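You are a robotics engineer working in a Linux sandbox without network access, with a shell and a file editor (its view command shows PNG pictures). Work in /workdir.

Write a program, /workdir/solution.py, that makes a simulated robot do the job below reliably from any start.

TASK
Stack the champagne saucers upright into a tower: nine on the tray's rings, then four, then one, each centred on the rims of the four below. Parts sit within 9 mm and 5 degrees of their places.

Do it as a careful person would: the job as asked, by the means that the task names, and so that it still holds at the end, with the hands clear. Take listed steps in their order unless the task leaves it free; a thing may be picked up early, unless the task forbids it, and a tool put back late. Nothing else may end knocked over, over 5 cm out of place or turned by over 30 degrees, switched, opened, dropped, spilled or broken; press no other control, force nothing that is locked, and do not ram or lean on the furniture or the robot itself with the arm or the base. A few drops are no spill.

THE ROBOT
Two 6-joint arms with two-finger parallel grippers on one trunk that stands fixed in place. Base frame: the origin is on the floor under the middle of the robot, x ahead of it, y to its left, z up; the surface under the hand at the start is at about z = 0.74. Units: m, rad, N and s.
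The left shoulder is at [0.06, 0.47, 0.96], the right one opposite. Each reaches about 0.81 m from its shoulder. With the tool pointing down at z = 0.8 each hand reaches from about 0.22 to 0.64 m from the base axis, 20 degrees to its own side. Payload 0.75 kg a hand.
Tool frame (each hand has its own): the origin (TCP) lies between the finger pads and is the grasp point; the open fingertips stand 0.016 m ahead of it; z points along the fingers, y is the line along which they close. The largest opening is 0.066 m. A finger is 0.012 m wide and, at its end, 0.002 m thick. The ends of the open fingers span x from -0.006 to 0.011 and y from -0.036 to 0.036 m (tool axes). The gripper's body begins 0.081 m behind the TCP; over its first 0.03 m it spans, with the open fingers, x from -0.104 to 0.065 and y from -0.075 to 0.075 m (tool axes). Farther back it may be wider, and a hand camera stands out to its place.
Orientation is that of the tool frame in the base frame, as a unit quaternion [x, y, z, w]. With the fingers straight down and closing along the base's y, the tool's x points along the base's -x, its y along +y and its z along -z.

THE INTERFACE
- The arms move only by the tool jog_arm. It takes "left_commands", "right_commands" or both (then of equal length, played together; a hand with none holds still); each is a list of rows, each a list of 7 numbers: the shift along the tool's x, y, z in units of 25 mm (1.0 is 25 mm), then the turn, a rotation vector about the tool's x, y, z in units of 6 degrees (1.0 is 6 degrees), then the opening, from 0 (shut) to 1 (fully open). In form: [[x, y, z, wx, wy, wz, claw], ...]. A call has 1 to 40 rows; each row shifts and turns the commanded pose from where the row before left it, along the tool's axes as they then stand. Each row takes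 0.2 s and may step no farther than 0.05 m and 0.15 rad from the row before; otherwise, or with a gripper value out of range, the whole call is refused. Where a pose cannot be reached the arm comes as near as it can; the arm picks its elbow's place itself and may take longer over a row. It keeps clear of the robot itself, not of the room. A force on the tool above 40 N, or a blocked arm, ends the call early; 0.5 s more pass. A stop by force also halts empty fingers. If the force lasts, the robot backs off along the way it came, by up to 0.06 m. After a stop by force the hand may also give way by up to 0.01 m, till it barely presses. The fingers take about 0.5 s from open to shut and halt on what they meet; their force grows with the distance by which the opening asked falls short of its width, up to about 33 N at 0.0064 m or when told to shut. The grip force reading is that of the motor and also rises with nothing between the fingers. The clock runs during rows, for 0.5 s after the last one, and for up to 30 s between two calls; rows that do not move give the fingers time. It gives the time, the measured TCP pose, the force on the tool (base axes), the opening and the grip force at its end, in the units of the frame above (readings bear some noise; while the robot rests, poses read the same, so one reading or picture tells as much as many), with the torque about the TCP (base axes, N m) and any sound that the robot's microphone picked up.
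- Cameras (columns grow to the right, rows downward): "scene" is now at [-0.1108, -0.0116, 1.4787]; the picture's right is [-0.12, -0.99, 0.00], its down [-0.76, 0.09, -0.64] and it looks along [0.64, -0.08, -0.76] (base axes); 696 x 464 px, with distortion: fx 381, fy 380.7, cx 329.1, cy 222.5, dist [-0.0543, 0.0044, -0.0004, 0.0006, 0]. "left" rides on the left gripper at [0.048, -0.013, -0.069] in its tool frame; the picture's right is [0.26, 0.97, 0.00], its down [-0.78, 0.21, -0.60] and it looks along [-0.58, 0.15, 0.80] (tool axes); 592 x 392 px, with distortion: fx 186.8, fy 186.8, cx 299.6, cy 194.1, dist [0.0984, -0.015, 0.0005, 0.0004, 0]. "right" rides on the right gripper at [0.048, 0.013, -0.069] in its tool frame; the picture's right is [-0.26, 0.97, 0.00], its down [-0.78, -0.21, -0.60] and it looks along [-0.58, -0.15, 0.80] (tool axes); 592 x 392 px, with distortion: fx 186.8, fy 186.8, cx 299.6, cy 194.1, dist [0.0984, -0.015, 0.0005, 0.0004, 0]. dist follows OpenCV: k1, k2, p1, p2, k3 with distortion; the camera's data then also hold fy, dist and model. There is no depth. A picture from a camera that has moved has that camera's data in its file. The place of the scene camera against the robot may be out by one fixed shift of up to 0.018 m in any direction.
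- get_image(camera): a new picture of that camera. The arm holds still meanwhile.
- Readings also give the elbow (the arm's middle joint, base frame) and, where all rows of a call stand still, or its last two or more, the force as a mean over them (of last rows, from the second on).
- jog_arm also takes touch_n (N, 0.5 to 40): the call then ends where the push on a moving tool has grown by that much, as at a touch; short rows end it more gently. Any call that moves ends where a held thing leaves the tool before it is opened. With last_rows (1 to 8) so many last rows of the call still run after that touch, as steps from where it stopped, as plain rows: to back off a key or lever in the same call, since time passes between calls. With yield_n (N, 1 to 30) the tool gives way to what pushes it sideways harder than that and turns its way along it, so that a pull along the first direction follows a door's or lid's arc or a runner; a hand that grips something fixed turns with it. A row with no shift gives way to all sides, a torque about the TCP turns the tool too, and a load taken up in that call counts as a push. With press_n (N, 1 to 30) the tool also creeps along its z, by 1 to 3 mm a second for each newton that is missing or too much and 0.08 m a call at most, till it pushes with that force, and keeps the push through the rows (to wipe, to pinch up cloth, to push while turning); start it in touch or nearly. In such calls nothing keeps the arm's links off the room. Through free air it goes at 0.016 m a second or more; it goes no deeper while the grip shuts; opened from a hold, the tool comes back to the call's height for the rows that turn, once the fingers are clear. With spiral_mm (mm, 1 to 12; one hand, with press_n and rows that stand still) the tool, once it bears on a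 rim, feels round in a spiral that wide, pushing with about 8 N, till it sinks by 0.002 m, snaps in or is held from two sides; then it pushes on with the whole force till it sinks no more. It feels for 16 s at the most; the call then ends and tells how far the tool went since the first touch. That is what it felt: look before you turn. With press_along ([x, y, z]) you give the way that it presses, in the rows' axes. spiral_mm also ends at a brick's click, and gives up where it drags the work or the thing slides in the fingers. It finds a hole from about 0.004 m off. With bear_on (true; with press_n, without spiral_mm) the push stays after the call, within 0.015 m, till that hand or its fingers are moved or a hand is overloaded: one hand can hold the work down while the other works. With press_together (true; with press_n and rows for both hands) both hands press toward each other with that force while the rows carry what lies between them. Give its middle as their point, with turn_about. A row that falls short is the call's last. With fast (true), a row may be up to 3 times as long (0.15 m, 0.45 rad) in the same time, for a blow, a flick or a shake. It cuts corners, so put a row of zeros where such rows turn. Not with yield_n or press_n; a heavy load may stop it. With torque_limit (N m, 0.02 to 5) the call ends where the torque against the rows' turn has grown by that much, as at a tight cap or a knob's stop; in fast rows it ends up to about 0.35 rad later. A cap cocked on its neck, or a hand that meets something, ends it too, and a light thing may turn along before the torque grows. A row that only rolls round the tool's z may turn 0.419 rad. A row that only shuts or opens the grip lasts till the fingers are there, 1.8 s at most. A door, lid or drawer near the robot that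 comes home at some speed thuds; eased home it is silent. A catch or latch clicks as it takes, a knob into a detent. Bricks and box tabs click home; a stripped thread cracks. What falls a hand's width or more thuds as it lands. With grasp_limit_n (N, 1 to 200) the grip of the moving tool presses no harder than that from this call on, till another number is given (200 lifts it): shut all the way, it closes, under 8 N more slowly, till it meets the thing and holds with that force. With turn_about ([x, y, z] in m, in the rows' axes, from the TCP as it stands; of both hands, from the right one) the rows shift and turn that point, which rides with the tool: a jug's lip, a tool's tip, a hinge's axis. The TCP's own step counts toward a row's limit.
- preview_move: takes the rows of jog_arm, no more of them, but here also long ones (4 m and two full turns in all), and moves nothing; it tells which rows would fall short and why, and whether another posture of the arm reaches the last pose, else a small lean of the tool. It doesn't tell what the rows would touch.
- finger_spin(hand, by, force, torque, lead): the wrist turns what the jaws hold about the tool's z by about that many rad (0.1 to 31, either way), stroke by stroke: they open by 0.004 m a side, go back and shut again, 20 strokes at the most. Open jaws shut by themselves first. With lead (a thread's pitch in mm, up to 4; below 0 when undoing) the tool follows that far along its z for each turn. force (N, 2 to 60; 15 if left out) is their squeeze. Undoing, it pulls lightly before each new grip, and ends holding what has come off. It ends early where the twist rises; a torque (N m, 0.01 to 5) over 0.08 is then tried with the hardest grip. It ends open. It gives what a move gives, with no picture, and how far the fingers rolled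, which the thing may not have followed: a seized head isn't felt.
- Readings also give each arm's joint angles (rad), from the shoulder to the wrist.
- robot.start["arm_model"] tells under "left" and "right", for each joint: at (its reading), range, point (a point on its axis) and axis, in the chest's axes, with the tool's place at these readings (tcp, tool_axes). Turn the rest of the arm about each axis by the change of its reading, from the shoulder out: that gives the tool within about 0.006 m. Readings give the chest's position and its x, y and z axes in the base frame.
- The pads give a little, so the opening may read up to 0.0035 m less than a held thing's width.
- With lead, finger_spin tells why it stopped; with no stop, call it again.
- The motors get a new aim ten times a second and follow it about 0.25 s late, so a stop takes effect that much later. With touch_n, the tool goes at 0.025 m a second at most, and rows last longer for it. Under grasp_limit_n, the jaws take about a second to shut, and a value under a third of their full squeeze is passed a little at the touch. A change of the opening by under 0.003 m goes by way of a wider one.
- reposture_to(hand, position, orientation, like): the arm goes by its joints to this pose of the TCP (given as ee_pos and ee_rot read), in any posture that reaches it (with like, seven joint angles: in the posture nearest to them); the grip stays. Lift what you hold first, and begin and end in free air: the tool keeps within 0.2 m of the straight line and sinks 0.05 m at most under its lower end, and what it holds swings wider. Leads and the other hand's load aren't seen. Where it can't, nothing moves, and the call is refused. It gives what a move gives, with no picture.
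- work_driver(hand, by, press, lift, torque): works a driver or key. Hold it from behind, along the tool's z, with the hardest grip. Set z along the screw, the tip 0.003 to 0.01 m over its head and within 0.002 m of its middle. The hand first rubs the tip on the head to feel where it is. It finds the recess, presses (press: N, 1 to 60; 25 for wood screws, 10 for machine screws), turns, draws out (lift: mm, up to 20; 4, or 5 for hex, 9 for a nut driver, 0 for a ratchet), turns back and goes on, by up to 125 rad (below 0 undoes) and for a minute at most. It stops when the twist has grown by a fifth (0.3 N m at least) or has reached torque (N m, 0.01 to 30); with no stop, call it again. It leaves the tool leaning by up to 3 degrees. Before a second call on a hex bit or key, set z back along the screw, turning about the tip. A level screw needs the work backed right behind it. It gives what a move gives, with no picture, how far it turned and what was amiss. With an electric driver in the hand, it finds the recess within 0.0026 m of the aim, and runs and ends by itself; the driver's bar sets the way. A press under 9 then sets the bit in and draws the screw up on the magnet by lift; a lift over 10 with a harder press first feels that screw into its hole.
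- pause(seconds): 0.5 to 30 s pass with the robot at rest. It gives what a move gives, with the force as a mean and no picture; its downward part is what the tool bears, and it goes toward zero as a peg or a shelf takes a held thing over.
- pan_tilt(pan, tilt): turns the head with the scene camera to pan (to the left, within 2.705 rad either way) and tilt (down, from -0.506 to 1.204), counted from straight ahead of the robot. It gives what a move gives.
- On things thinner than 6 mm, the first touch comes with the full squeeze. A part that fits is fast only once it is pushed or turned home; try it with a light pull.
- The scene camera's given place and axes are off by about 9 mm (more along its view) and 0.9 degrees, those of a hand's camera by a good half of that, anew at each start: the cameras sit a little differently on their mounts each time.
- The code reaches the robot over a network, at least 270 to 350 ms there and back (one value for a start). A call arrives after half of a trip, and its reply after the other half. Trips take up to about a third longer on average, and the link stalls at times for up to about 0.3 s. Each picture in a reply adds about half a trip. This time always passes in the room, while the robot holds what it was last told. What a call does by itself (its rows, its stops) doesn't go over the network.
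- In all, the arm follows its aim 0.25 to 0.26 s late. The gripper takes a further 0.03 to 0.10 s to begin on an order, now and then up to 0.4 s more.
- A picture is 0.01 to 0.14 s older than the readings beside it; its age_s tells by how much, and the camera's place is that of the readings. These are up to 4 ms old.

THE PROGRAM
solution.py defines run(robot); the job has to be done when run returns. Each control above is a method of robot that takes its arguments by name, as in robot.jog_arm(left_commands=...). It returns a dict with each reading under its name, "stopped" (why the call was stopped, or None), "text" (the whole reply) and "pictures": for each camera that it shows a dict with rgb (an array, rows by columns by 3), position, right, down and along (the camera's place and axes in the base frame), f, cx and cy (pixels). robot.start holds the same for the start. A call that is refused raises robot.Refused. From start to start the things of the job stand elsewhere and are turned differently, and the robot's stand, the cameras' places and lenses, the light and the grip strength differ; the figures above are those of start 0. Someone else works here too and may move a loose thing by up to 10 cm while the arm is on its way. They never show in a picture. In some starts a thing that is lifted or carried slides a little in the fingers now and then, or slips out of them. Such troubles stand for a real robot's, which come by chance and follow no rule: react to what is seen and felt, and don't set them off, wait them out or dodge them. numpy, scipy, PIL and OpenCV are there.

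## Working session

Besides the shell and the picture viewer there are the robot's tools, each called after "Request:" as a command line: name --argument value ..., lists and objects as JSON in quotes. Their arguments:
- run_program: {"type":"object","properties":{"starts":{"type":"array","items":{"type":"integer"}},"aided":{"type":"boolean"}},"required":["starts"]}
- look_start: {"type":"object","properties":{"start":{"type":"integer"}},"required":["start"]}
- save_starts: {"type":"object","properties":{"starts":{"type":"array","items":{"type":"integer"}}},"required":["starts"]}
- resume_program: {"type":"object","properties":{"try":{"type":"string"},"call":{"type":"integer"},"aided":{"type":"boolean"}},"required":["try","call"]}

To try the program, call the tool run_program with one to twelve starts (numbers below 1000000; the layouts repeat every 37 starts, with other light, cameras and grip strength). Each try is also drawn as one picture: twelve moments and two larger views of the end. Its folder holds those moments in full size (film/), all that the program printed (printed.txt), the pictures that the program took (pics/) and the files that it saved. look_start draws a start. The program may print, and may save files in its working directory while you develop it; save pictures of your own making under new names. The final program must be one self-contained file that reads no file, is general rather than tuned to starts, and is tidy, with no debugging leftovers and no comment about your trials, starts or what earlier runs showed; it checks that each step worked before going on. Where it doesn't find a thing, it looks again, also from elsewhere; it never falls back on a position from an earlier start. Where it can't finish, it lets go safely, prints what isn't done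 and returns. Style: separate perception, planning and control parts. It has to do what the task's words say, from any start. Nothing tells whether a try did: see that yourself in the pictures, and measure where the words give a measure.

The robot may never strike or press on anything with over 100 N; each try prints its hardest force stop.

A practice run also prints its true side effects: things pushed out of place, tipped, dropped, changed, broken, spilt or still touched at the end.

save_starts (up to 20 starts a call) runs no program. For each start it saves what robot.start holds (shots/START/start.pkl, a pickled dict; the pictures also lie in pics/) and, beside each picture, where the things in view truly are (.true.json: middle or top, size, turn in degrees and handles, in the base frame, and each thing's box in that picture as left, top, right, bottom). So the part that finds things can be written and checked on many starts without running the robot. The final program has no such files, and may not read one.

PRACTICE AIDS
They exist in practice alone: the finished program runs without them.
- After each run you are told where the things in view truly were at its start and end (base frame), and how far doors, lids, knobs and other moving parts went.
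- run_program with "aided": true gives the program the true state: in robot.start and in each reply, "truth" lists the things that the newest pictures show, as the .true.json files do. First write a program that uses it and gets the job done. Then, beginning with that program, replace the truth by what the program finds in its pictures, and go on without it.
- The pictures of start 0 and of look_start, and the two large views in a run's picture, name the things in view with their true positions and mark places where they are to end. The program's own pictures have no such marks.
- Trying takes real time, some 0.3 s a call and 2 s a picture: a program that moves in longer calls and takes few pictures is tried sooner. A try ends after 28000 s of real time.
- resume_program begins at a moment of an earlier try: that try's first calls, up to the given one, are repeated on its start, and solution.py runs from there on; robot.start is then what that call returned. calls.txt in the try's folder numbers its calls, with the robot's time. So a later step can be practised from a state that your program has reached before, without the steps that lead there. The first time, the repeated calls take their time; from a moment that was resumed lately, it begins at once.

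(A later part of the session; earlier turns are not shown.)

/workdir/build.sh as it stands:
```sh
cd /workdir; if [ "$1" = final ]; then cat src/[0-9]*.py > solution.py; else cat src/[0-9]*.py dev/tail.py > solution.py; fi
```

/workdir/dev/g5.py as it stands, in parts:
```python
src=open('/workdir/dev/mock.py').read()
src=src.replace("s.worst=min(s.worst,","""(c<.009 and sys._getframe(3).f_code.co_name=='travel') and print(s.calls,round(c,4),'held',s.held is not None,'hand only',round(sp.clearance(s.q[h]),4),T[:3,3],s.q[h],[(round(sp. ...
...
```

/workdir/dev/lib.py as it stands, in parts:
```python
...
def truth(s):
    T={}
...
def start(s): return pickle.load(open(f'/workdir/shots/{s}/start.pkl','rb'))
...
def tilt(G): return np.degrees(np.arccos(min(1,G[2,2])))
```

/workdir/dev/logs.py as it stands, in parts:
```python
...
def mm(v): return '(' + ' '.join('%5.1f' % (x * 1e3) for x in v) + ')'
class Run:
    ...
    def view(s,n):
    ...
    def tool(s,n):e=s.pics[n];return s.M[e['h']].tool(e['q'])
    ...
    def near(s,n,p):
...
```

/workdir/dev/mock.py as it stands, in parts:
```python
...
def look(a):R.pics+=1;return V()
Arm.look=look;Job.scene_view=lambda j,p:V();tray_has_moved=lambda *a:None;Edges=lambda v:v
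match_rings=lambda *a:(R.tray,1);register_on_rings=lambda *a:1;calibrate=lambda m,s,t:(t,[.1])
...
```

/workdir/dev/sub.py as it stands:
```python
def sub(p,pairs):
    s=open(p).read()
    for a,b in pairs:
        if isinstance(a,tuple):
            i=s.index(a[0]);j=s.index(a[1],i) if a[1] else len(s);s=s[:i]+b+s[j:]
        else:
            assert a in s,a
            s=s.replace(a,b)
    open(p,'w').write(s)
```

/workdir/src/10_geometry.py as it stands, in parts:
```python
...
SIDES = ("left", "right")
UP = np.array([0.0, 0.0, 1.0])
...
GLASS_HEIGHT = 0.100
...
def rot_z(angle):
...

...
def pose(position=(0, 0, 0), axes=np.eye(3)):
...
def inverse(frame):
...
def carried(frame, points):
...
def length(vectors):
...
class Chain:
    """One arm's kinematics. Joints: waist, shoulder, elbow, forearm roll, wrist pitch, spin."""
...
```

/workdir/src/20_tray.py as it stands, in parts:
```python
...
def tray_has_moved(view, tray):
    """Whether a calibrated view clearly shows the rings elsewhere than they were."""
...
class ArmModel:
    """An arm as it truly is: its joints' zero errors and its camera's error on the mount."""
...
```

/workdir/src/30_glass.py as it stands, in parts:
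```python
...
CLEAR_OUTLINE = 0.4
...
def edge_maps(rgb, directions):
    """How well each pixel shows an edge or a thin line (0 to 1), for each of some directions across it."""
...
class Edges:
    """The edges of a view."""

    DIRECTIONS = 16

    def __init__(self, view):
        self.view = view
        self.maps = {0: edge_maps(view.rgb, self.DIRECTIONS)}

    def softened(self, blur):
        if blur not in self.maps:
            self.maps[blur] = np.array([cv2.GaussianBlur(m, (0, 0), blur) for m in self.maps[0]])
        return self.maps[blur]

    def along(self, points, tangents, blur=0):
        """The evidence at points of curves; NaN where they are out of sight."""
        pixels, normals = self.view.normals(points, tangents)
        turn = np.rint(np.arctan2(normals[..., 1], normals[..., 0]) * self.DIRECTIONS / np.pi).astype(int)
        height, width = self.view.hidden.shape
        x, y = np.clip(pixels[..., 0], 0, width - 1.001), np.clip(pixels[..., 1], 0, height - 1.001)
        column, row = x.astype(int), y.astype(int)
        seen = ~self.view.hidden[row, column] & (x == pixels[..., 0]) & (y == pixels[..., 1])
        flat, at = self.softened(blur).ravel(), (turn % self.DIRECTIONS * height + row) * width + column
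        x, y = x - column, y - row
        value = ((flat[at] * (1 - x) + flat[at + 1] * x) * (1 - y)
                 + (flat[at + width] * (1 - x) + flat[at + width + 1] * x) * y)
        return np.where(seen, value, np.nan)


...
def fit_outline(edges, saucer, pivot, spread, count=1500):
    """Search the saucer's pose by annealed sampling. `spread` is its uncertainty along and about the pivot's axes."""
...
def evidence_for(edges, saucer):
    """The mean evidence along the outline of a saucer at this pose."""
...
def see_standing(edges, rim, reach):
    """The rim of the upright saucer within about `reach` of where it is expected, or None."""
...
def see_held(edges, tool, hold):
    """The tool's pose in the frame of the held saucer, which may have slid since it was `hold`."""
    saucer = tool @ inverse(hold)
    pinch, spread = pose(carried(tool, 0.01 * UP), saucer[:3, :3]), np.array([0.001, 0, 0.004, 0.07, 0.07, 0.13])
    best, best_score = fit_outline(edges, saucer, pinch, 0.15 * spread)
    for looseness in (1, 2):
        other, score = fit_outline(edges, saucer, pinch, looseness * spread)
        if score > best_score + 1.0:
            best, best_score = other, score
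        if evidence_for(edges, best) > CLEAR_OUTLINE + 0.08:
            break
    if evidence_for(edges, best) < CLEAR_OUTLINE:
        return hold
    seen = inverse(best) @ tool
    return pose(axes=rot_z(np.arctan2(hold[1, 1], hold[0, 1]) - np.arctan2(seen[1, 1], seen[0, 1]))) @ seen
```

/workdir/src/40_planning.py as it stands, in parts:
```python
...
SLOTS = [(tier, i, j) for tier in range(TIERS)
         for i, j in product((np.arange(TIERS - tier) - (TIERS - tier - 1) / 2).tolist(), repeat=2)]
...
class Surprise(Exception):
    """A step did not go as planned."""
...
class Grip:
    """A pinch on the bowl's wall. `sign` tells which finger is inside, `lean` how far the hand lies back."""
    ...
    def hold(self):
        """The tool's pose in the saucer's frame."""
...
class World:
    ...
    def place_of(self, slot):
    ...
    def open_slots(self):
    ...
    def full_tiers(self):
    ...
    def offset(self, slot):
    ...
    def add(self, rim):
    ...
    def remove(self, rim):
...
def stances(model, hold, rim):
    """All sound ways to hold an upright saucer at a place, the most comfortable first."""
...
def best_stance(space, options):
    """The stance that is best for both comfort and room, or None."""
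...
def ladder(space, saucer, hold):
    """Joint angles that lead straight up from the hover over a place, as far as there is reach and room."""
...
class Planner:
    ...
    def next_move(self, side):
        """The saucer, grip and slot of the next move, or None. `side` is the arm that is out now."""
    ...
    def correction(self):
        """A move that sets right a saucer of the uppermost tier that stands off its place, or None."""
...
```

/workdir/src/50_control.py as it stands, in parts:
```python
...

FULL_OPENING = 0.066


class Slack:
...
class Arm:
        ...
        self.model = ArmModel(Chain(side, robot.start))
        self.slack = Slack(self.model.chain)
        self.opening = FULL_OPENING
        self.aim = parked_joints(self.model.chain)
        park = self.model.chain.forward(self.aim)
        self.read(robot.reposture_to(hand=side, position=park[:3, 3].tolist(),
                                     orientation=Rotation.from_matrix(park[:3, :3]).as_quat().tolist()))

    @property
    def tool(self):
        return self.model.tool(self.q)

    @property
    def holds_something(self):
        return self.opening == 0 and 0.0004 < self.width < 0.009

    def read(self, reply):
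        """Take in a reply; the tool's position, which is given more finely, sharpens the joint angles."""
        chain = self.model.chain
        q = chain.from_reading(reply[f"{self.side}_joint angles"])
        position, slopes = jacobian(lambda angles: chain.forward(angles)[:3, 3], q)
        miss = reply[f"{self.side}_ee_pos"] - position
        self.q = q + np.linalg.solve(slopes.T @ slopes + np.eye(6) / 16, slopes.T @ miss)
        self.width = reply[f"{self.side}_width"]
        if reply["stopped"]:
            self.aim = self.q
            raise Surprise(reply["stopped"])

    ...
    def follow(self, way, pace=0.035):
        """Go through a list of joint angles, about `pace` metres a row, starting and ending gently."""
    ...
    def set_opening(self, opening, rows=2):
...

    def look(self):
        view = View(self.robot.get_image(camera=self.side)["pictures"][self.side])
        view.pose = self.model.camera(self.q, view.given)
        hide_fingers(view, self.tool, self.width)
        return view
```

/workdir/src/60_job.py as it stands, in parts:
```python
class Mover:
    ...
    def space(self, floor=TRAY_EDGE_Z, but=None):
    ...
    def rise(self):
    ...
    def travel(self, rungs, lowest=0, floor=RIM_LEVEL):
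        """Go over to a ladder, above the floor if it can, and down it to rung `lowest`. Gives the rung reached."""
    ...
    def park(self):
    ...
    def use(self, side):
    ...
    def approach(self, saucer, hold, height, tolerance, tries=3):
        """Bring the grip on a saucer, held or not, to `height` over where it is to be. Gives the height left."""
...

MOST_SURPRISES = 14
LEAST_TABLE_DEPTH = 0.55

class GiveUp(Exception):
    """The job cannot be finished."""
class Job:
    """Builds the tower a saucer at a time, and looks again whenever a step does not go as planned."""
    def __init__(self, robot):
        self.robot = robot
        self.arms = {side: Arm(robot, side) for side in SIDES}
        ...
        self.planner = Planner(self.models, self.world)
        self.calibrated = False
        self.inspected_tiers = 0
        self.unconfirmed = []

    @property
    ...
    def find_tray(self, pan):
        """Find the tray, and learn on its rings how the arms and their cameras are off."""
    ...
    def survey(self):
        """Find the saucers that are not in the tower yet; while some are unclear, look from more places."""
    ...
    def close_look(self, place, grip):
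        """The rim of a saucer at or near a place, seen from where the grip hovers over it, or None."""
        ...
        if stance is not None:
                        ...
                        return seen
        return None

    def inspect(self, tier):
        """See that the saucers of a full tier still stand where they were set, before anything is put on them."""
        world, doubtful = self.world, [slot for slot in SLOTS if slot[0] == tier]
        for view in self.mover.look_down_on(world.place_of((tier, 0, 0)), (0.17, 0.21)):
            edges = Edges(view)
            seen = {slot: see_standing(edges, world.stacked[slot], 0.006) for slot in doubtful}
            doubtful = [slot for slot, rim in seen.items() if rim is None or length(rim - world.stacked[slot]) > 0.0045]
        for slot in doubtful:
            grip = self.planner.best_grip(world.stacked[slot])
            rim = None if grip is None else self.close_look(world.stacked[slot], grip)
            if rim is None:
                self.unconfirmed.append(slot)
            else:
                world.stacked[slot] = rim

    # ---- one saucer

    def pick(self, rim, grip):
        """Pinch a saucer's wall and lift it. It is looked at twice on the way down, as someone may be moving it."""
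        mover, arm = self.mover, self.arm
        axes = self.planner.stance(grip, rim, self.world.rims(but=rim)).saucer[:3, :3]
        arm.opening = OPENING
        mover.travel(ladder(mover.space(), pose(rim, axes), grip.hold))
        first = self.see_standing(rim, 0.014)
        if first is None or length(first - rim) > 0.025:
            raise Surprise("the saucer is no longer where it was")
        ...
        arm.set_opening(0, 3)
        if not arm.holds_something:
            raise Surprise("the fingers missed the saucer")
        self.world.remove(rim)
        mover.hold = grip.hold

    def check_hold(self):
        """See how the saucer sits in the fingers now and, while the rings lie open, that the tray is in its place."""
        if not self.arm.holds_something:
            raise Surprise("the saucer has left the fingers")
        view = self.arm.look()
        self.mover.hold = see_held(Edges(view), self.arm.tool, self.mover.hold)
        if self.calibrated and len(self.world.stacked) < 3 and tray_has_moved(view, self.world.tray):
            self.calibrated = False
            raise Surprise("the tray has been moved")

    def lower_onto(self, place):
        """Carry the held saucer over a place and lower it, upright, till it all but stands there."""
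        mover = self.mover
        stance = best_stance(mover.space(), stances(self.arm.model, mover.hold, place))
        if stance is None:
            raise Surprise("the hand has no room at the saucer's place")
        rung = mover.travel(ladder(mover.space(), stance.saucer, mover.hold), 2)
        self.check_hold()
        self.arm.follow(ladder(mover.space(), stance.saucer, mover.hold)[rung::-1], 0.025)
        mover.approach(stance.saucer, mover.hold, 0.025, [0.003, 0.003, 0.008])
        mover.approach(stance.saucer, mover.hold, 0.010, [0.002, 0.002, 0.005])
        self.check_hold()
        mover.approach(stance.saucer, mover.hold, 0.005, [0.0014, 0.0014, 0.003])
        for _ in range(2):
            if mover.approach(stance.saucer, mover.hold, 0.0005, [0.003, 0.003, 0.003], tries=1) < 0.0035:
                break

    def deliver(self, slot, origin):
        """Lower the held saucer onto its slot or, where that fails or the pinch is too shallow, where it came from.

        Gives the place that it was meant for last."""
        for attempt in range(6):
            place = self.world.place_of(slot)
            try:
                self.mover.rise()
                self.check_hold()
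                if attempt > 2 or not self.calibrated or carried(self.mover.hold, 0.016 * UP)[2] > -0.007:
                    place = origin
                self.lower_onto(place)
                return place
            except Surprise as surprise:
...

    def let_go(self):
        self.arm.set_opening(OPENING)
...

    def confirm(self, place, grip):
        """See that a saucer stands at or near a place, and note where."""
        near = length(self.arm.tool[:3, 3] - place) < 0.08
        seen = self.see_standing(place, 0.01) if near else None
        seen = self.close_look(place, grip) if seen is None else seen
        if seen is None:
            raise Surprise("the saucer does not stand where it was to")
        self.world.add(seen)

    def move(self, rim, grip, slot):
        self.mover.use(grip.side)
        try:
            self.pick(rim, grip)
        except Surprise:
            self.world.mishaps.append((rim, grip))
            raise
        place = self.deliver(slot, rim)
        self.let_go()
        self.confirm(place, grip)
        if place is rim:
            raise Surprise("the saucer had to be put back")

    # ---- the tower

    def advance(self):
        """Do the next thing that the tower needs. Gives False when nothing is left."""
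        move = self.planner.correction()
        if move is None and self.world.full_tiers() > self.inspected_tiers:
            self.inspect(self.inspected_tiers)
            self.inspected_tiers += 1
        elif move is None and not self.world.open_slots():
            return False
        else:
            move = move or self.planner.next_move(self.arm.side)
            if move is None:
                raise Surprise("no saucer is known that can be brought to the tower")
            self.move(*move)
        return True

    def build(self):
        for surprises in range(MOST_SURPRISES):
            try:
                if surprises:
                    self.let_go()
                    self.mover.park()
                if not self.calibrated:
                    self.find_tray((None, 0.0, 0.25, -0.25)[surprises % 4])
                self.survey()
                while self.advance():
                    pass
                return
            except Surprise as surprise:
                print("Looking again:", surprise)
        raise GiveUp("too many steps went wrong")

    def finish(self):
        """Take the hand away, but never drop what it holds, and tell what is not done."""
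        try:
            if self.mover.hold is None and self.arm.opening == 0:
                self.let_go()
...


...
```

```bash
cd /workdir && cat > dev/g9.py <<'E'
exec(open('/workdir/dev/logs.py').read())
D=[];S=[]
for d in sorted(glob.glob('/workdir/runs/01[345]*')):
  R=Run(os.path.basename(d));h='left';w=None;prev=None
  for e in R.L:
    if e['k']=='move':h=e['grip'][0];prev=None
    if e['k']=='held':
        w=R.pics[e['n']]['width']
        if prev is not None:
            c=inverse(e['hold']);p=inverse(prev[0]);foot=length(carried(c,-.1*UP)-carried(p,-.1*UP));S.append((abs(w-prev[1])*1e3,foot*1e3,R.n,e['n']))
        prev=(e['hold'],w)
    if e['k']=='jog_arm' and 'lower_onto' in e['by'] and 'approach' in e['by']:D.append((round(abs(e['reply'][h+'_width']-w)*1e3,1),R.n,e['n']))
import collections;print(sorted(collections.Counter(d[0] for d in D).items()));print([d for d in D if d[0]>.3])
S=np.array(S)
for lo,hi in((0,.15),(.15,.35),(.35,.55),(.55,9)):
    X=S[(S[:,0]>=lo)&(S[:,0]<hi)];print(lo,hi,len(X),np.percentile(X[:,1],[0,50,90,99,100]).round(1) if len(X) else '')
print(S[np.argsort(-S[:,1])[:25]].round(1).tolist())
E
python dev/g9.py
```

```text
[(0.0, 2315), (0.1, 29), (0.2, 27), (0.3, 24), (0.4, 7), (0.6, 4), (0.7, 2), (1.0, 2)]
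[(0.6, 17, 190), (0.6, 17, 191), (0.4, 20, 176), (0.4, 20, 177), (1.0, 55, 203), (1.0, 55, 204), (0.6, 59, 53), (0.6, 59, 54), (0.4, 59, 259), (0.4, 59, 260), (0.4, 67, 170), (0.4, 67, 171), (0.7, 78, 98), (0.7, 81, 211), (0.4, 81, 234)]
0 0.15 980 [ 0.   1.   3.   8.1 14.3]
0.15 0.35 43 [0.1 1.1 2.8 7.6 9.4]
0.35 0.55 15 [0.5 1.5 6.8 7.  7. ]
0.55 9 27 [ 1.1  6.  10.6 15.3 16.7]
[[1.5, 16.7, 74.0, 215.0], [0.0, 14.3, 31.0, 233.0], [0.0, 13.4, 31.0, 237.0], [0.0, 11.5, 20.0, 217.0], [1.2, 11.5, 74.0, 93.0], [0.7, 11.1, 59.0, 322.0], [1.3, 10.3, 75.0, 156.0], [0.0, 10.1, 78.0, 140.0], [0.0, 9.9, 20.0, 223.0], [0.0, 9.5, 52.0, 77.0], [0.2, 9.4, 78.0, 136.0], [1.3, 9.4, 75.0, 177.0], [2.0, 9.4, 78.0, 73.0], [0.0, 9.1, 81.0, 75.0], [0.7, 9.0, 81.0, 52.0], [1.5, 8.9, 62.0, 317.0], [0.9, 8.8, 55.0, 51.0], [0.0, 8.8, 56.0, 134.0], [0.0, 8.8, 81.0, 71.0], [0.0, 8.3, 52.0, 72.0], [0.0, 8.0, 62.0, 321.0], [0.0, 7.6, 20.0, 255.0], [1.0, 7.6, 33.0, 294.0], [0.0, 7.1, 56.0, 130.0], [0.4, 7.0, 34.0, 233.0]]
```

```bash
cd /workdir && cat > dev/h1.py <<'E'
exec(open('/workdir/dev/logs.py').read())
import copy
out=[]
for name in sys.argv[2:]:
  R=Run(name)
  for e in R.L:
    if e['k']=='move':g=Grip(*e['grip']);H={k:g.hold for k in('one','mean','mean_then','geo')};pool=[];w=None
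    if e['k']=='held':
        n=e['n'];E=Edges(R.view(n));T=R.tool(n);wn=R.pics[n]['width']
        if w is None or abs(wn-w)>.00035:pool=[]
        w=wn;pool.append(E.maps[0])
        P=copy.copy(E);P.maps={0:np.mean(pool,0)};Q=copy.copy(E);Q.maps={0:np.mean(np.sqrt(pool),0)**2}
        H['one']=see_held(E,T,H['one'])
        if len(pool)==1:H['mean']=H['geo']=see_held(E,T,H['mean']) if not np.allclose(H['mean'],g.hold) else H['one']
        else:H['mean']=see_held(P,T,H['mean']);H['geo']=see_held(Q,T,H['geo'])
        s=T@inverse(H['mean']);b,_=fit_outline(E,s,pose(carried(T,.01*UP),s[:3,:3]),.15*np.array([0.001,0,0.004,0.07,0.07,0.13]));H['mean_then']=inverse(b)@T
        t=R.near(n,carried(T@inverse(H['one']),-.05*UP));stage=sum(k=='lower_onto' for k in R.pics[n]['by'])*(1+(t['centre'][2]-.795+.02)%.1<1.045 and True)
        out.append(dict(name=name,n=n,k=len(pool),by=R.pics[n]['by'],tilt=t['tilt'],c=t['centre']+R.bias,G={k:T@inverse(h) for k,h in H.items()},ev=(evidence_for(E,T@inverse(H['one'])),evidence_for(P,T@inverse(H['mean'])),evidence_for(Q,T@inverse(H['geo'])))))
pickle.dump(out,open(sys.argv[1],'wb'))
E
export OMP_NUM_THREADS=1; A=$(ls runs | grep 013_ | head -6); B=$(ls runs | grep 013_ | tail -6); time (python dev/h1.py tmp/h1a.pkl $A & python dev/h1.py tmp/h1b.pkl $B; wait)
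cat > dev/h2.py <<'E'
exec(open('/workdir/dev/logs.py').read())
O=sum((pickle.load(open(f,'rb')) for f in sys.argv[1:]),[])
last=[o for o,p in zip(O,O[1:]+[None]) if 'lower_onto' in o['by'] and (p is None or 'lower_onto' not in p['by'])]
mid=[o for o in O if 'lower_onto' in o['by'] and not any(o is l for l in last)]
for nm,S in(('mid',mid),('last',last)):
  for k in S[0]['G']:
    E=np.array([carried(o['G'][k],-.05*UP)-o['c'] for o in S]);t=np.array([tilt(o['G'][k])-o['tilt'] for o in S])
    print(nm,k,len(S),'xy',np.percentile(length(E[:,:2]),[50,90,97,100]).round(4)*1e3,'z',np.percentile(abs(E[:,2]),[50,90,97,100]).round(4)*1e3,'tilt',np.percentile(abs(t),[50,90,97,100]).round(1))
  print(np.percentile([o['ev'] for o in S],[0,5,50],axis=0).round(2).tolist())
E
python dev/h2.py tmp/h1a.pkl tmp/h1b.pkl
```

```text
Still running in the background as job /tmp/bash_jobs.1000/869a7de840d1 (pid 5455).
```

```bash
cat /tmp/bash_jobs.1000/869a7de840d1/stdout /tmp/bash_jobs.1000/869a7de840d1/stderr
```

```text
mid one 187 xy [1.4 3.3 4.3 6.8] z [0.5 1.2 1.6 3.6] tilt [0.4 0.7 1.  7.6]
mid mean 187 xy [1.2 3.2 4.1 4.9] z [0.5 1.1 1.7 2.5] tilt [0.4 0.7 0.9 1.3]
mid mean_then 187 xy [1.3 3.3 4.1 4.8] z [0.4 1.1 1.6 2.4] tilt [0.4 0.7 0.9 1.2]
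mid geo 187 xy [1.3 3.2 4.2 5.4] z [0.5 1.1 1.7 2.4] tilt [0.4 0.7 0.9 1.9]
[[0.23, 0.33, 0.16], [0.48, 0.47, 0.45], [0.55, 0.56, 0.55]]
last one 187 xy [1.2 2.9 3.9 6.1] z [ 0.4  1.5  2.  10.1] tilt [0.5 1.2 1.9 5.1]
last mean 187 xy [1.  2.5 3.5 4.4] z [0.4 1.1 1.6 2.8] tilt [0.4 0.8 0.9 1.9]
last mean_then 187 xy [1.  2.5 3.6 4.5] z [0.4 1.1 1.7 2.7] tilt [0.4 0.8 0.9 1.9]
last geo 187 xy [1.1 2.6 3.5 4.4] z [0.4 1.1 1.6 2.8] tilt [0.4 0.7 0.9 1.9]
[[0.41, 0.4, 0.21], [0.49, 0.47, 0.45], [0.61, 0.57, 0.55]]

real	12m39.733s
user	24m24.428s
sys	0m8.360s
```

```bash
cd /workdir && cat > dev/h3.py <<'E'
exec(open('/workdir/dev/logs.py').read())
O=sum((pickle.load(open(f,'rb')) for f in ('tmp/h1a.pkl','tmp/h1b.pkl')),[]);RR={};S=[]
for p,o in zip(O,O[1:]):
    if 'lower_onto' not in o['by']:continue
    if o['name'] not in RR:RR={o['name']:Run(o['name'])}
    R=RR[o['name']];T=R.tool(o['n']);old=T@inverse(R.tool(p['n']))@p['G']['mean'];E=Edges(R.view(o['n']))
    S.append((R.n,o['n'],o['k'],abs(R.pics[o['n']]['width']-R.pics[p['n']]['width'])*1e3,evidence_for(E,old),length(carried(old,-.1*UP)-carried(o['G']['mean'],-.1*UP))*1e3,'lower_onto' in p['by']))
S=np.array(S);X=S[S[:,2]>1]
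print('steady ev',np.percentile(X[:,4],[0,1,5,50]).round(2),'jump mid',np.percentile(X[X[:,6]==0,5],[50,90,99,100]).round(1),'last',np.percentile(X[X[:,6]==1,5],[50,90,99,100]).round(1))
print(X[np.argsort(X[:,4])[:8]].round(2));print(S[S[:,2]==1].round(2))
E
python dev/h3.py
```

```text
steady ev [0.16 0.25 0.31 0.49] jump mid [1.1 2.2 4.9 5.2] last [0.5 1.3 2.9 4.5]
[[ 10.    71.     2.     0.     0.16   4.87   0.  ]
 [ 10.   238.     2.     0.1    0.21   1.55   0.  ]
 [ 10.   381.     2.     0.     0.23   2.54   0.  ]
 [ 17.    89.     2.     0.3    0.25   5.22   0.  ]
 [ 33.   335.     2.     0.     0.25   5.04   0.  ]
 [ 36.    70.     2.     0.     0.25   3.69   0.  ]
 [ 10.   172.     2.     0.2    0.26   1.66   0.  ]
 [ 10.    52.     2.     0.     0.26   1.85   0.  ]]
[[ 17.    69.     1.     0.5    0.29   6.52   0.  ]
 [ 17.   109.     1.     0.7    0.29   3.95   0.  ]
 [ 17.   192.     1.     0.6    0.45   6.32   1.  ]
 [ 20.   174.     1.     0.4    0.51   0.77   0.  ]
 [ 20.   178.     1.     0.4    0.54   4.02   1.  ]
 [ 24.    50.     1.     0.4    0.5    1.21   0.  ]
 [ 24.    91.     1.     0.4    0.32   1.24   0.  ]
 [ 24.   131.     1.     0.4    0.46   0.91   0.  ]
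 [ 31.    51.     1.     0.4    0.44   1.49   0.  ]
 [ 33.   176.     1.     0.7    0.27   3.99   0.  ]
 [ 33.   294.     1.     1.     0.32   7.6    0.  ]
 [ 34.    69.     1.     1.3    0.27   6.66   0.  ]
 [ 34.   233.     1.     0.4    0.3    7.05   0.  ]]
```

```bash
cd /workdir && cat > /tmp/p.py <<'E'
exec(open('/workdir/dev/sub.py').read())
sub('/workdir/src/30_glass.py',[
('''    """The edges of a view."""
''','''    """The edges of a view; with `maps`, the mean of those edge maps."""
'''),
('''    def __init__(self, view):
        self.view = view
        self.maps = {0: edge_maps(view.rgb, self.DIRECTIONS)}
''','''    def __init__(self, view, maps=None):
        self.view = view
        self.maps = {0: edge_maps(view.rgb, self.DIRECTIONS) if maps is None else np.mean(maps, axis=0)}
'''),
('''which may have slid since it was `hold`."""''','''which may have slid since it was `hold`, or None."""'''),
('''        return hold
    seen = inverse(best) @ tool
    return pose(axes=rot_z(np.arctan2(hold[1, 1], hold[0, 1]) - np.arctan2(seen[1, 1], seen[0, 1]))) @ seen
''','''        return None
    seen = inverse(best) @ tool
    return pose(axes=rot_z(np.arctan2(hold[1, 1], hold[0, 1]) - np.arctan2(seen[1, 1], seen[0, 1]))) @ seen


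class HoldWatch:
    """Follows a held saucer from picture to picture.

    While it does not slide, its edges stay on the same pixels and those behind it do not, so the pictures are pooled."""

    def __init__(self, width):
        self.width, self.pool = width, []

    def has_slid(self, width):
        """The bowl's wall tapers, so a slide shows in the opening of the fingers."""
        return abs(width - self.width) > 0.00035

    def see(self, view, tool, width, hold):
        edges, earlier = Edges(view), [] if self.has_slid(width) else self.pool
        self.width, self.pool = width, earlier + [edges.maps[0]]
        seen = see_held(Edges(view, self.pool), tool, hold)
        if earlier and (seen is None or evidence_for(edges, tool @ inverse(seen)) < CLEAR_OUTLINE):
            alone = see_held(edges, tool, hold)
            if alone is not None:
                seen, self.pool = alone, self.pool[-1:]
        return seen
'''),
])
sub('/workdir/src/50_control.py',[
('''FULL_OPENING = 0.066
''','''FULL_OPENING = 0.066
NARROWEST_PINCH, WIDEST_PINCH = 0.0004, 0.0075
'''),
(('''    @property
    def holds_something''','''    def read('''),''),
('''    def look(self):''','''    def firm_up(self):
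        """Let shut fingers close again where a sliding saucer has worked them apart."""
        for _ in range(3):
            if self.width > WIDEST_PINCH:
                self.set_opening(0)

    def look(self):'''),
])
sub('/workdir/src/60_job.py',[
('MOST_SURPRISES = 14\n','MOST_SETBACKS = 8\n'),
('''        self.calibrated = False
        self.inspected_tiers = 0
''','''        self.watch = None
        self.calibrated = False
        self.inspected_tiers = 0
'''),
('''        if not arm.holds_something:
            raise Surprise("the fingers missed the saucer")
        self.world.remove(rim)
        mover.hold = grip.hold
''','''        arm.firm_up()
        if not NARROWEST_PINCH < arm.width <= WIDEST_PINCH:
            raise Surprise("the fingers missed the saucer")
        self.world.remove(rim)
        mover.hold, self.watch = grip.hold, HoldWatch(arm.width)
'''),
(('''    def check_hold(self):''','''    def let_go(self):'''),'''    def check_hold(self):
        """See how the saucer sits in the fingers now and, while the rings lie open, that the tray is in its place.

        Gives how far the saucer's foot has shifted against the hand."""
        mover, arm, before = self.mover, self.arm, self.mover.hold
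        arm.firm_up()
        view = arm.look()
        seen = self.watch.see(view, arm.tool, arm.width, before)
        if seen is not None:
            mover.hold = seen
        elif arm.width <= NARROWEST_PINCH:
            mover.hold = None
            raise Surprise("the saucer has left the fingers")
        if self.calibrated and len(self.world.stacked) < 3 and tray_has_moved(view, self.world.tray):
            self.calibrated = False
            raise Surprise("the tray has been moved")
        return length(carried(before @ inverse(mover.hold), -GLASS_HEIGHT * UP) + GLASS_HEIGHT * UP)

    def lower_onto(self, place):
        """Carry the held saucer over a place and lower it, upright, till it all but stands there."""
        mover = self.mover
        stance = best_stance(mover.space(), stances(self.arm.model, mover.hold, place))
        if stance is None:
            raise Surprise("the hand has no room at the saucer's place")
        rung = mover.travel(ladder(mover.space(), stance.saucer, mover.hold), 2)
        self.check_hold()
        self.arm.follow(ladder(mover.space(), stance.saucer, mover.hold)[rung::-1], 0.025)
        if self.watch.has_slid(self.arm.width):
            self.check_hold()
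        mover.approach(stance.saucer, mover.hold, 0.025, [0.003, 0.003, 0.008])
        mover.approach(stance.saucer, mover.hold, 0.010, [0.002, 0.002, 0.005])
        if self.check_hold() > 0.006:
            raise Surprise("the saucer has slid in the fingers")
        mover.approach(stance.saucer, mover.hold, 0.005, [0.0014, 0.0014, 0.003])
        for _ in range(2):
            if mover.approach(stance.saucer, mover.hold, 0.0005, [0.003, 0.003, 0.003], tries=1) < 0.0035:
                break

    def deliver(self, slot, origin):
        """Lower the held saucer onto its slot or, where that fails or the pinch is too shallow, where it came from.

        Gives the place that it was meant for last."""
        for attempt in range(7):
            place = self.world.place_of(slot)
            try:
                self.mover.rise()
                self.check_hold()
                if attempt > 3 or not self.calibrated or carried(self.mover.hold, 0.016 * UP)[2] > -0.007:
                    place = origin
                self.lower_onto(place)
                if attempt < 2 and self.watch.has_slid(self.arm.width):
                    raise Surprise("the saucer has slid while it was set down")
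                return place
            except Surprise as surprise:
                print("While carrying:", surprise)
                if self.mover.hold is None:
                    return place
        raise GiveUp("the saucer in the hand could not be set down")

'''),
(('''    def build(self):''','''    def finish(self):'''),'''    def build(self):
        """Work on till the tower stands, or till too much has gone wrong at one and the same height of it."""
        setbacks = []
        while setbacks.count(len(self.world.stacked)) < MOST_SETBACKS:
            try:
                if setbacks:
                    self.let_go()
                    self.mover.park()
                if not self.calibrated:
                    self.find_tray((None, 0.0, 0.25, -0.25)[len(setbacks) % 4])
                self.survey()
                while self.advance():
                    pass
                return
            except Surprise as surprise:
                print("Looking again:", surprise)
                setbacks.append(len(self.world.stacked))
        raise GiveUp("too many steps went wrong")

'''),
])
sub('/workdir/dev/mock.py',[('Edges=lambda v:v','Edges=lambda v:v;HoldWatch.see=lambda s,v,t,w,h:see_held(v,t,h)')])
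E
python /tmp/p.py && sh build.sh && grep -n holds_something src/*.py; awk 'length>120{print FILENAME":"FNR": "length}' src/*.py; export OMP_NUM_THREADS=1; D=1 python dev/mock.py 84 132 | cut -c1-150
```

```text
src/30_glass.py:225: 121
Looking again: the saucer is no longer where it was
While carrying: the hand has no room at the saucer's place
While carrying: the hand has no room at the saucer's place
While carrying: the hand has no room at the saucer's place
While carrying: the hand has no room at the saucer's place
Looking again: the saucer had to be put back
84 stacked 14 err 2.1 moved [0.315 0.1   0.84 ] calls 242 rows 1900 pics 120 worst (np.float64(0.0129), 49, 'rise') maxx 0.639 wall 0.657 19
Looking again: the saucer is no longer where it was
While carrying: the hand has no room at the saucer's place
While carrying: the hand has no room at the saucer's place
While carrying: the hand has no room at the saucer's place
While carrying: the hand has no room at the saucer's place
Looking again: the saucer had to be put back
132 stacked 14 err 0.9 moved [0.538 0.091 0.84 ] calls 236 rows 1814 pics 120 worst (np.float64(0.0128), 62, 'settle') maxx 0.707 wall 0.732 17
```

```bash
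cd /workdir && cat > dev/h4.py <<'E'
exec(open('/workdir/dev/logs.py').read())
import collections;C=collections.defaultdict(list)
for d in sorted(glob.glob('/workdir/runs/'+sys.argv[1]+'*')):
  R=Run(os.path.basename(d))
  for e in R.L:
    if e['k']=='standing' and e['n'] in R.pics:
        by=R.pics[e['n']]['by'];k='/'.join(b for b in by if b in('pick','confirm','inspect','close_look','look_down_on'))
        C[k].append((e['ev'] or 0,R.n,e['n']))
for k,v in C.items():print(k,len(v),'unseen',[x[1:] for x in v if x[0]==0][:14],np.percentile([x[0] for x in v if x[0]],[0,1,5,50]).round(2) if any(x[0] for x in v) else '')
E
python dev/h4.py '01[45]'
```

```text
pick 700 unseen [(49, 309), (50, 247), (55, 164), (60, 246), (65, 144), (76, 141), (80, 62)] [0.33 0.38 0.42 0.54]
confirm 345 unseen [] [0.46 0.48 0.5  0.58]
inspect/look_down_on 335 unseen [(49, 283), (60, 241), (62, 222), (65, 231), (72, 220), (77, 224)] [0.41 0.43 0.48 0.58]
inspect/close_look 34 unseen [] [0.5  0.51 0.52 0.58]
confirm/close_look 2 unseen [(69, 92), (69, 94)] 
```

```bash
cd /workdir && cat > /tmp/p.py <<'E'
exec(open('/workdir/dev/sub.py').read())
sub('/workdir/src/30_glass.py',[
('''    While it does not slide, its edges stay on the same pixels and those behind it do not, so the pictures are pooled."""''',
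'''    Unless it slides, its edges stay on the same pixels and those behind it do not, so the pictures are pooled."""'''),
('''    def see(self, view, tool, width, hold):
''','''    def see(self, view, tool, width, hold):
        """The hold as a new view shows it, or None."""
'''),
])
sub('/workdir/src/60_job.py',[
('''        self.unconfirmed = []
''',''),
('''            if rim is None:
                self.unconfirmed.append(slot)
            else:
                world.stacked[slot] = rim
''','''            if rim is None:
                raise GiveUp(f"the saucer in slot {slot} is no longer seen standing")
            world.stacked[slot] = rim
'''),
(('''    def confirm(self''','''    # ---- the tower'''),'''    def confirm(self, place, grip):
        """See whether a saucer stands at or near a place, and note where."""
        near = length(self.arm.tool[:3, 3] - place) < 0.08
        seen = self.see_standing(place, 0.01) if near else None
        seen = self.close_look(place, grip) if seen is None else seen
        if seen is not None:
            self.world.add(seen)
        return seen is not None

    def move(self, rim, grip, slot):
        self.mover.use(grip.side)
        self.pick(rim, grip)
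        place = self.deliver(slot, rim)
        set_down = self.arm.width > NARROWEST_PINCH
        self.let_go()
        stands = self.confirm(place, grip)
        if place is rim:
            raise Surprise("the saucer had to be put back")
        if not stands and not set_down:
            raise Surprise("the saucer was lost on the way")
        if not stands:
            self.world.add(place)
            raise GiveUp(f"the saucer that was set in slot {slot} is not seen standing")

'''),
(('''    def advance(self):''','''    def build(self):'''),'''    def advance(self):
        """Do the next thing that the tower needs. Gives False when nothing is left."""
        move = self.planner.correction()
        if move is None and self.world.full_tiers() > self.inspected_tiers:
            self.inspect(self.inspected_tiers)
            self.inspected_tiers += 1
            return True
        if move is None and not self.world.open_slots():
            return False
        move = move or self.planner.next_move(self.arm.side)
        if move is None:
            raise Surprise("no saucer is known that can be brought to the tower")
        try:
            self.move(*move)
        except Surprise:
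            self.world.mishaps.append(move[:2])
            raise
        return True

'''),
(('''    def finish(self):''',None),'''    def withdraw(self):
        """Take the hand away, but never drop what it holds."""
        try:
            if self.mover.hold is None and self.arm.opening == 0:
                self.let_go()
            self.mover.park()
        except (Surprise, self.robot.Refused) as trouble:
            print("The arm could not be parked:", trouble)

    def report(self):
        askew = [slot for slot in SLOTS if self.world.offset(slot) > 0.008]
        if askew:
            print("Not done: the saucers in these slots (tier, row, column) stay off their places:", *askew)
        else:
            print("The tower stands; the farthest saucer is seen %.0f mm off its place."
                  % (1000 * max(map(self.world.offset, SLOTS))))


def run(robot):
    try:
        job = Job(robot)
    except (Surprise, robot.Refused) as trouble:
        print("Nothing is done: the arms could not be brought to their parking places:", trouble)
        return
    try:
        job.build()
        job.report()
    except (GiveUp, robot.Refused) as trouble:
        print(f"Not done: {trouble}. Slots (tier, row, column) that are still empty:", job.world.open_slots())
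    job.withdraw()
'''),
])
E
python /tmp/p.py && sh build.sh && awk 'length>120{print FILENAME":"FNR": "length}' src/*.py; export OMP_NUM_THREADS=1; D=1 python dev/mock.py 84 142 | cut -c1-150 | uniq -c; cat > dev/h5.py <<'E'
exec(open('/workdir/dev/logs.py').read())
R=Run('013_start33');k=0
for e in R.L:
    if e['k']=='move':g=Grip(*e['grip']);H=g.hold;W=HoldWatch(0);k+=1
    if e['k']=='held' and k in(4,5,6):
        n=e['n'];T=R.tool(n);t=time.time();H=W.see(R.view(n),T,R.pics[n]['width'],H);G=T@inverse(H);c=carried(G,-.05*UP);tr=R.near(n,c)
        print(n,len(W.pool),mm(c-tr['centre']-R.bias),round(tilt(G),1),tr['tilt'],round(time.time()-t,1))
E
python dev/h5.py
```

```text
      1 Looking again: the saucer is no longer where it was
      4 While carrying: the hand has no room at the saucer's place
      1 Looking again: the saucer had to be put back
      1 84 stacked 14 err 2.1 moved [0.315 0.1   0.84 ] calls 242 rows 1897 pics 120 worst (np.float64(0.0129), 49, 'rise') maxx 0.639 wall 0.657 18
      1 Looking again: the saucer is no longer where it was
      8 Looking again: no saucer is known that can be brought to the tower
      1 Traceback (most recent call last):
      1   File "/workdir/dev/mock.py", line 55, in <module>
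      1     J=Job(R);R.job=J;J.build();J.mover.park()
      1                      ~~~~~~~^^
      1   File "/workdir/src/60_job.py", line 337, in build
      1     raise GiveUp("too many steps went wrong")
      1 GiveUp: too many steps went wrong
      1 
      1 142 stacked 13 err 116.1 moved [ 0.703 -0.041  0.84 ] calls 224 rows 1671 pics 115 worst (np.float64(0.0157), 68, 'settle') maxx 0.708 wall 0.756 16
111 1 ( -1.4  -1.4  -0.5) 5.7 5 1.3
113 2 ( -0.9  -1.7   0.2) 1.0 1 1.2
117 3 ( -0.2  -0.2   0.7) 0.8 1 1.3
132 1 ( -1.1  -1.2   2.3) 2.6 3 1.3
134 2 ( -0.7  -1.5   0.7) 0.3 1 1.3
138 3 (  0.1  -0.7   0.5) 1.2 0 1.5
152 1 (  0.7  -0.5  -0.0) 2.5 2 1.4
154 2 (  0.3  -0.4  -0.1) 0.3 0 1.4
158 3 ( -0.4  -0.3   0.5) 0.3 1 1.4
```

```bash
cd /workdir && cat > dev/h6.py <<'E'
exec(open('/workdir/dev/lib.py').read())
S=start(0);M={h:ArmModel(Chain(h,S)) for h in SIDES}
for lean in(45,52,60,66):
    row=[]
    for y in(0,.04,.08,.12):
        ok=[x for x in np.arange(.62,.76,.005) if any(stances(M['left'],Grip('left',s,np.radians(lean)).hold,np.array([x,y,.84])) for s in(1,-1))]
        row.append(round(max(ok),3) if ok else None)
    print(lean,row)
print(sorted([(round(float(np.hypot(g[0]-.06,.47-abs(g[1]))),3),n) for n in range(37) for g in truth(n)[0]])[-8:])
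exec(open('/workdir/dev/logs.py').read())
for d in sorted(glob.glob('/workdir/runs/01[2345]*')):
  R=Run(os.path.basename(d));G=truth(R.n)[0];rim=None;old=None
  for e in R.L:
    if e['k']=='move':rim=e['rim']
    if e['k']=='survey' and rim is not None and rim[2]<.842:
        new=[r for r,s in e['found'] if s>.2 and length(G+R.bias[:2]-r[:2]).min()>.02]
        if new and old is None:old=1;print(R.n,rim[:2].round(2),'->',new[0][:2].round(2),end=' | ')
E
python dev/h6.py
```

```text
45 [np.float64(0.645), np.float64(0.675), np.float64(0.7), np.float64(0.725)]
52 [np.float64(0.66), np.float64(0.69), np.float64(0.715), np.float64(0.735)]
60 [np.float64(0.67), np.float64(0.695), np.float64(0.72), np.float64(0.74)]
66 [np.float64(0.67), np.float64(0.695), np.float64(0.725), np.float64(0.745)]
[(0.738, 12), (0.738, 31), (0.74, 0), (0.74, 7), (0.74, 22), (0.76, 9), (0.76, 29), (0.76, 36)]
2 [0.58 0.36] -> [0.51 0.37] | 5 [ 0.68 -0.11] -> [ 0.66 -0.06] | 6 [0.3 0.4] -> [0.32 0.42] | 7 [0.64 0.  ] -> [ 0.61 -0.05] | 9 [ 0.41 -0.26] -> [ 0.32 -0.28] | 36 [0.33 0.19] -> [0.3  0.21] | 49 [ 0.51 -0.23] -> [ 0.43 -0.27] | 50 [0.62 0.21] -> [0.55 0.23] | 55 [ 0.28 -0.29] -> [ 0.28 -0.38] | 60 [ 0.52 -0.28] -> [ 0.45 -0.29] | 76 [ 0.62 -0.06] -> [0.62 0.  ] | 79 [ 0.44 -0.25] -> [ 0.42 -0.23] | 80 [0.4  0.27] -> [0.41 0.37] | 
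```

```bash
cd /workdir && sh build.sh && python -c "import solution"
```

```text
(no output)
```

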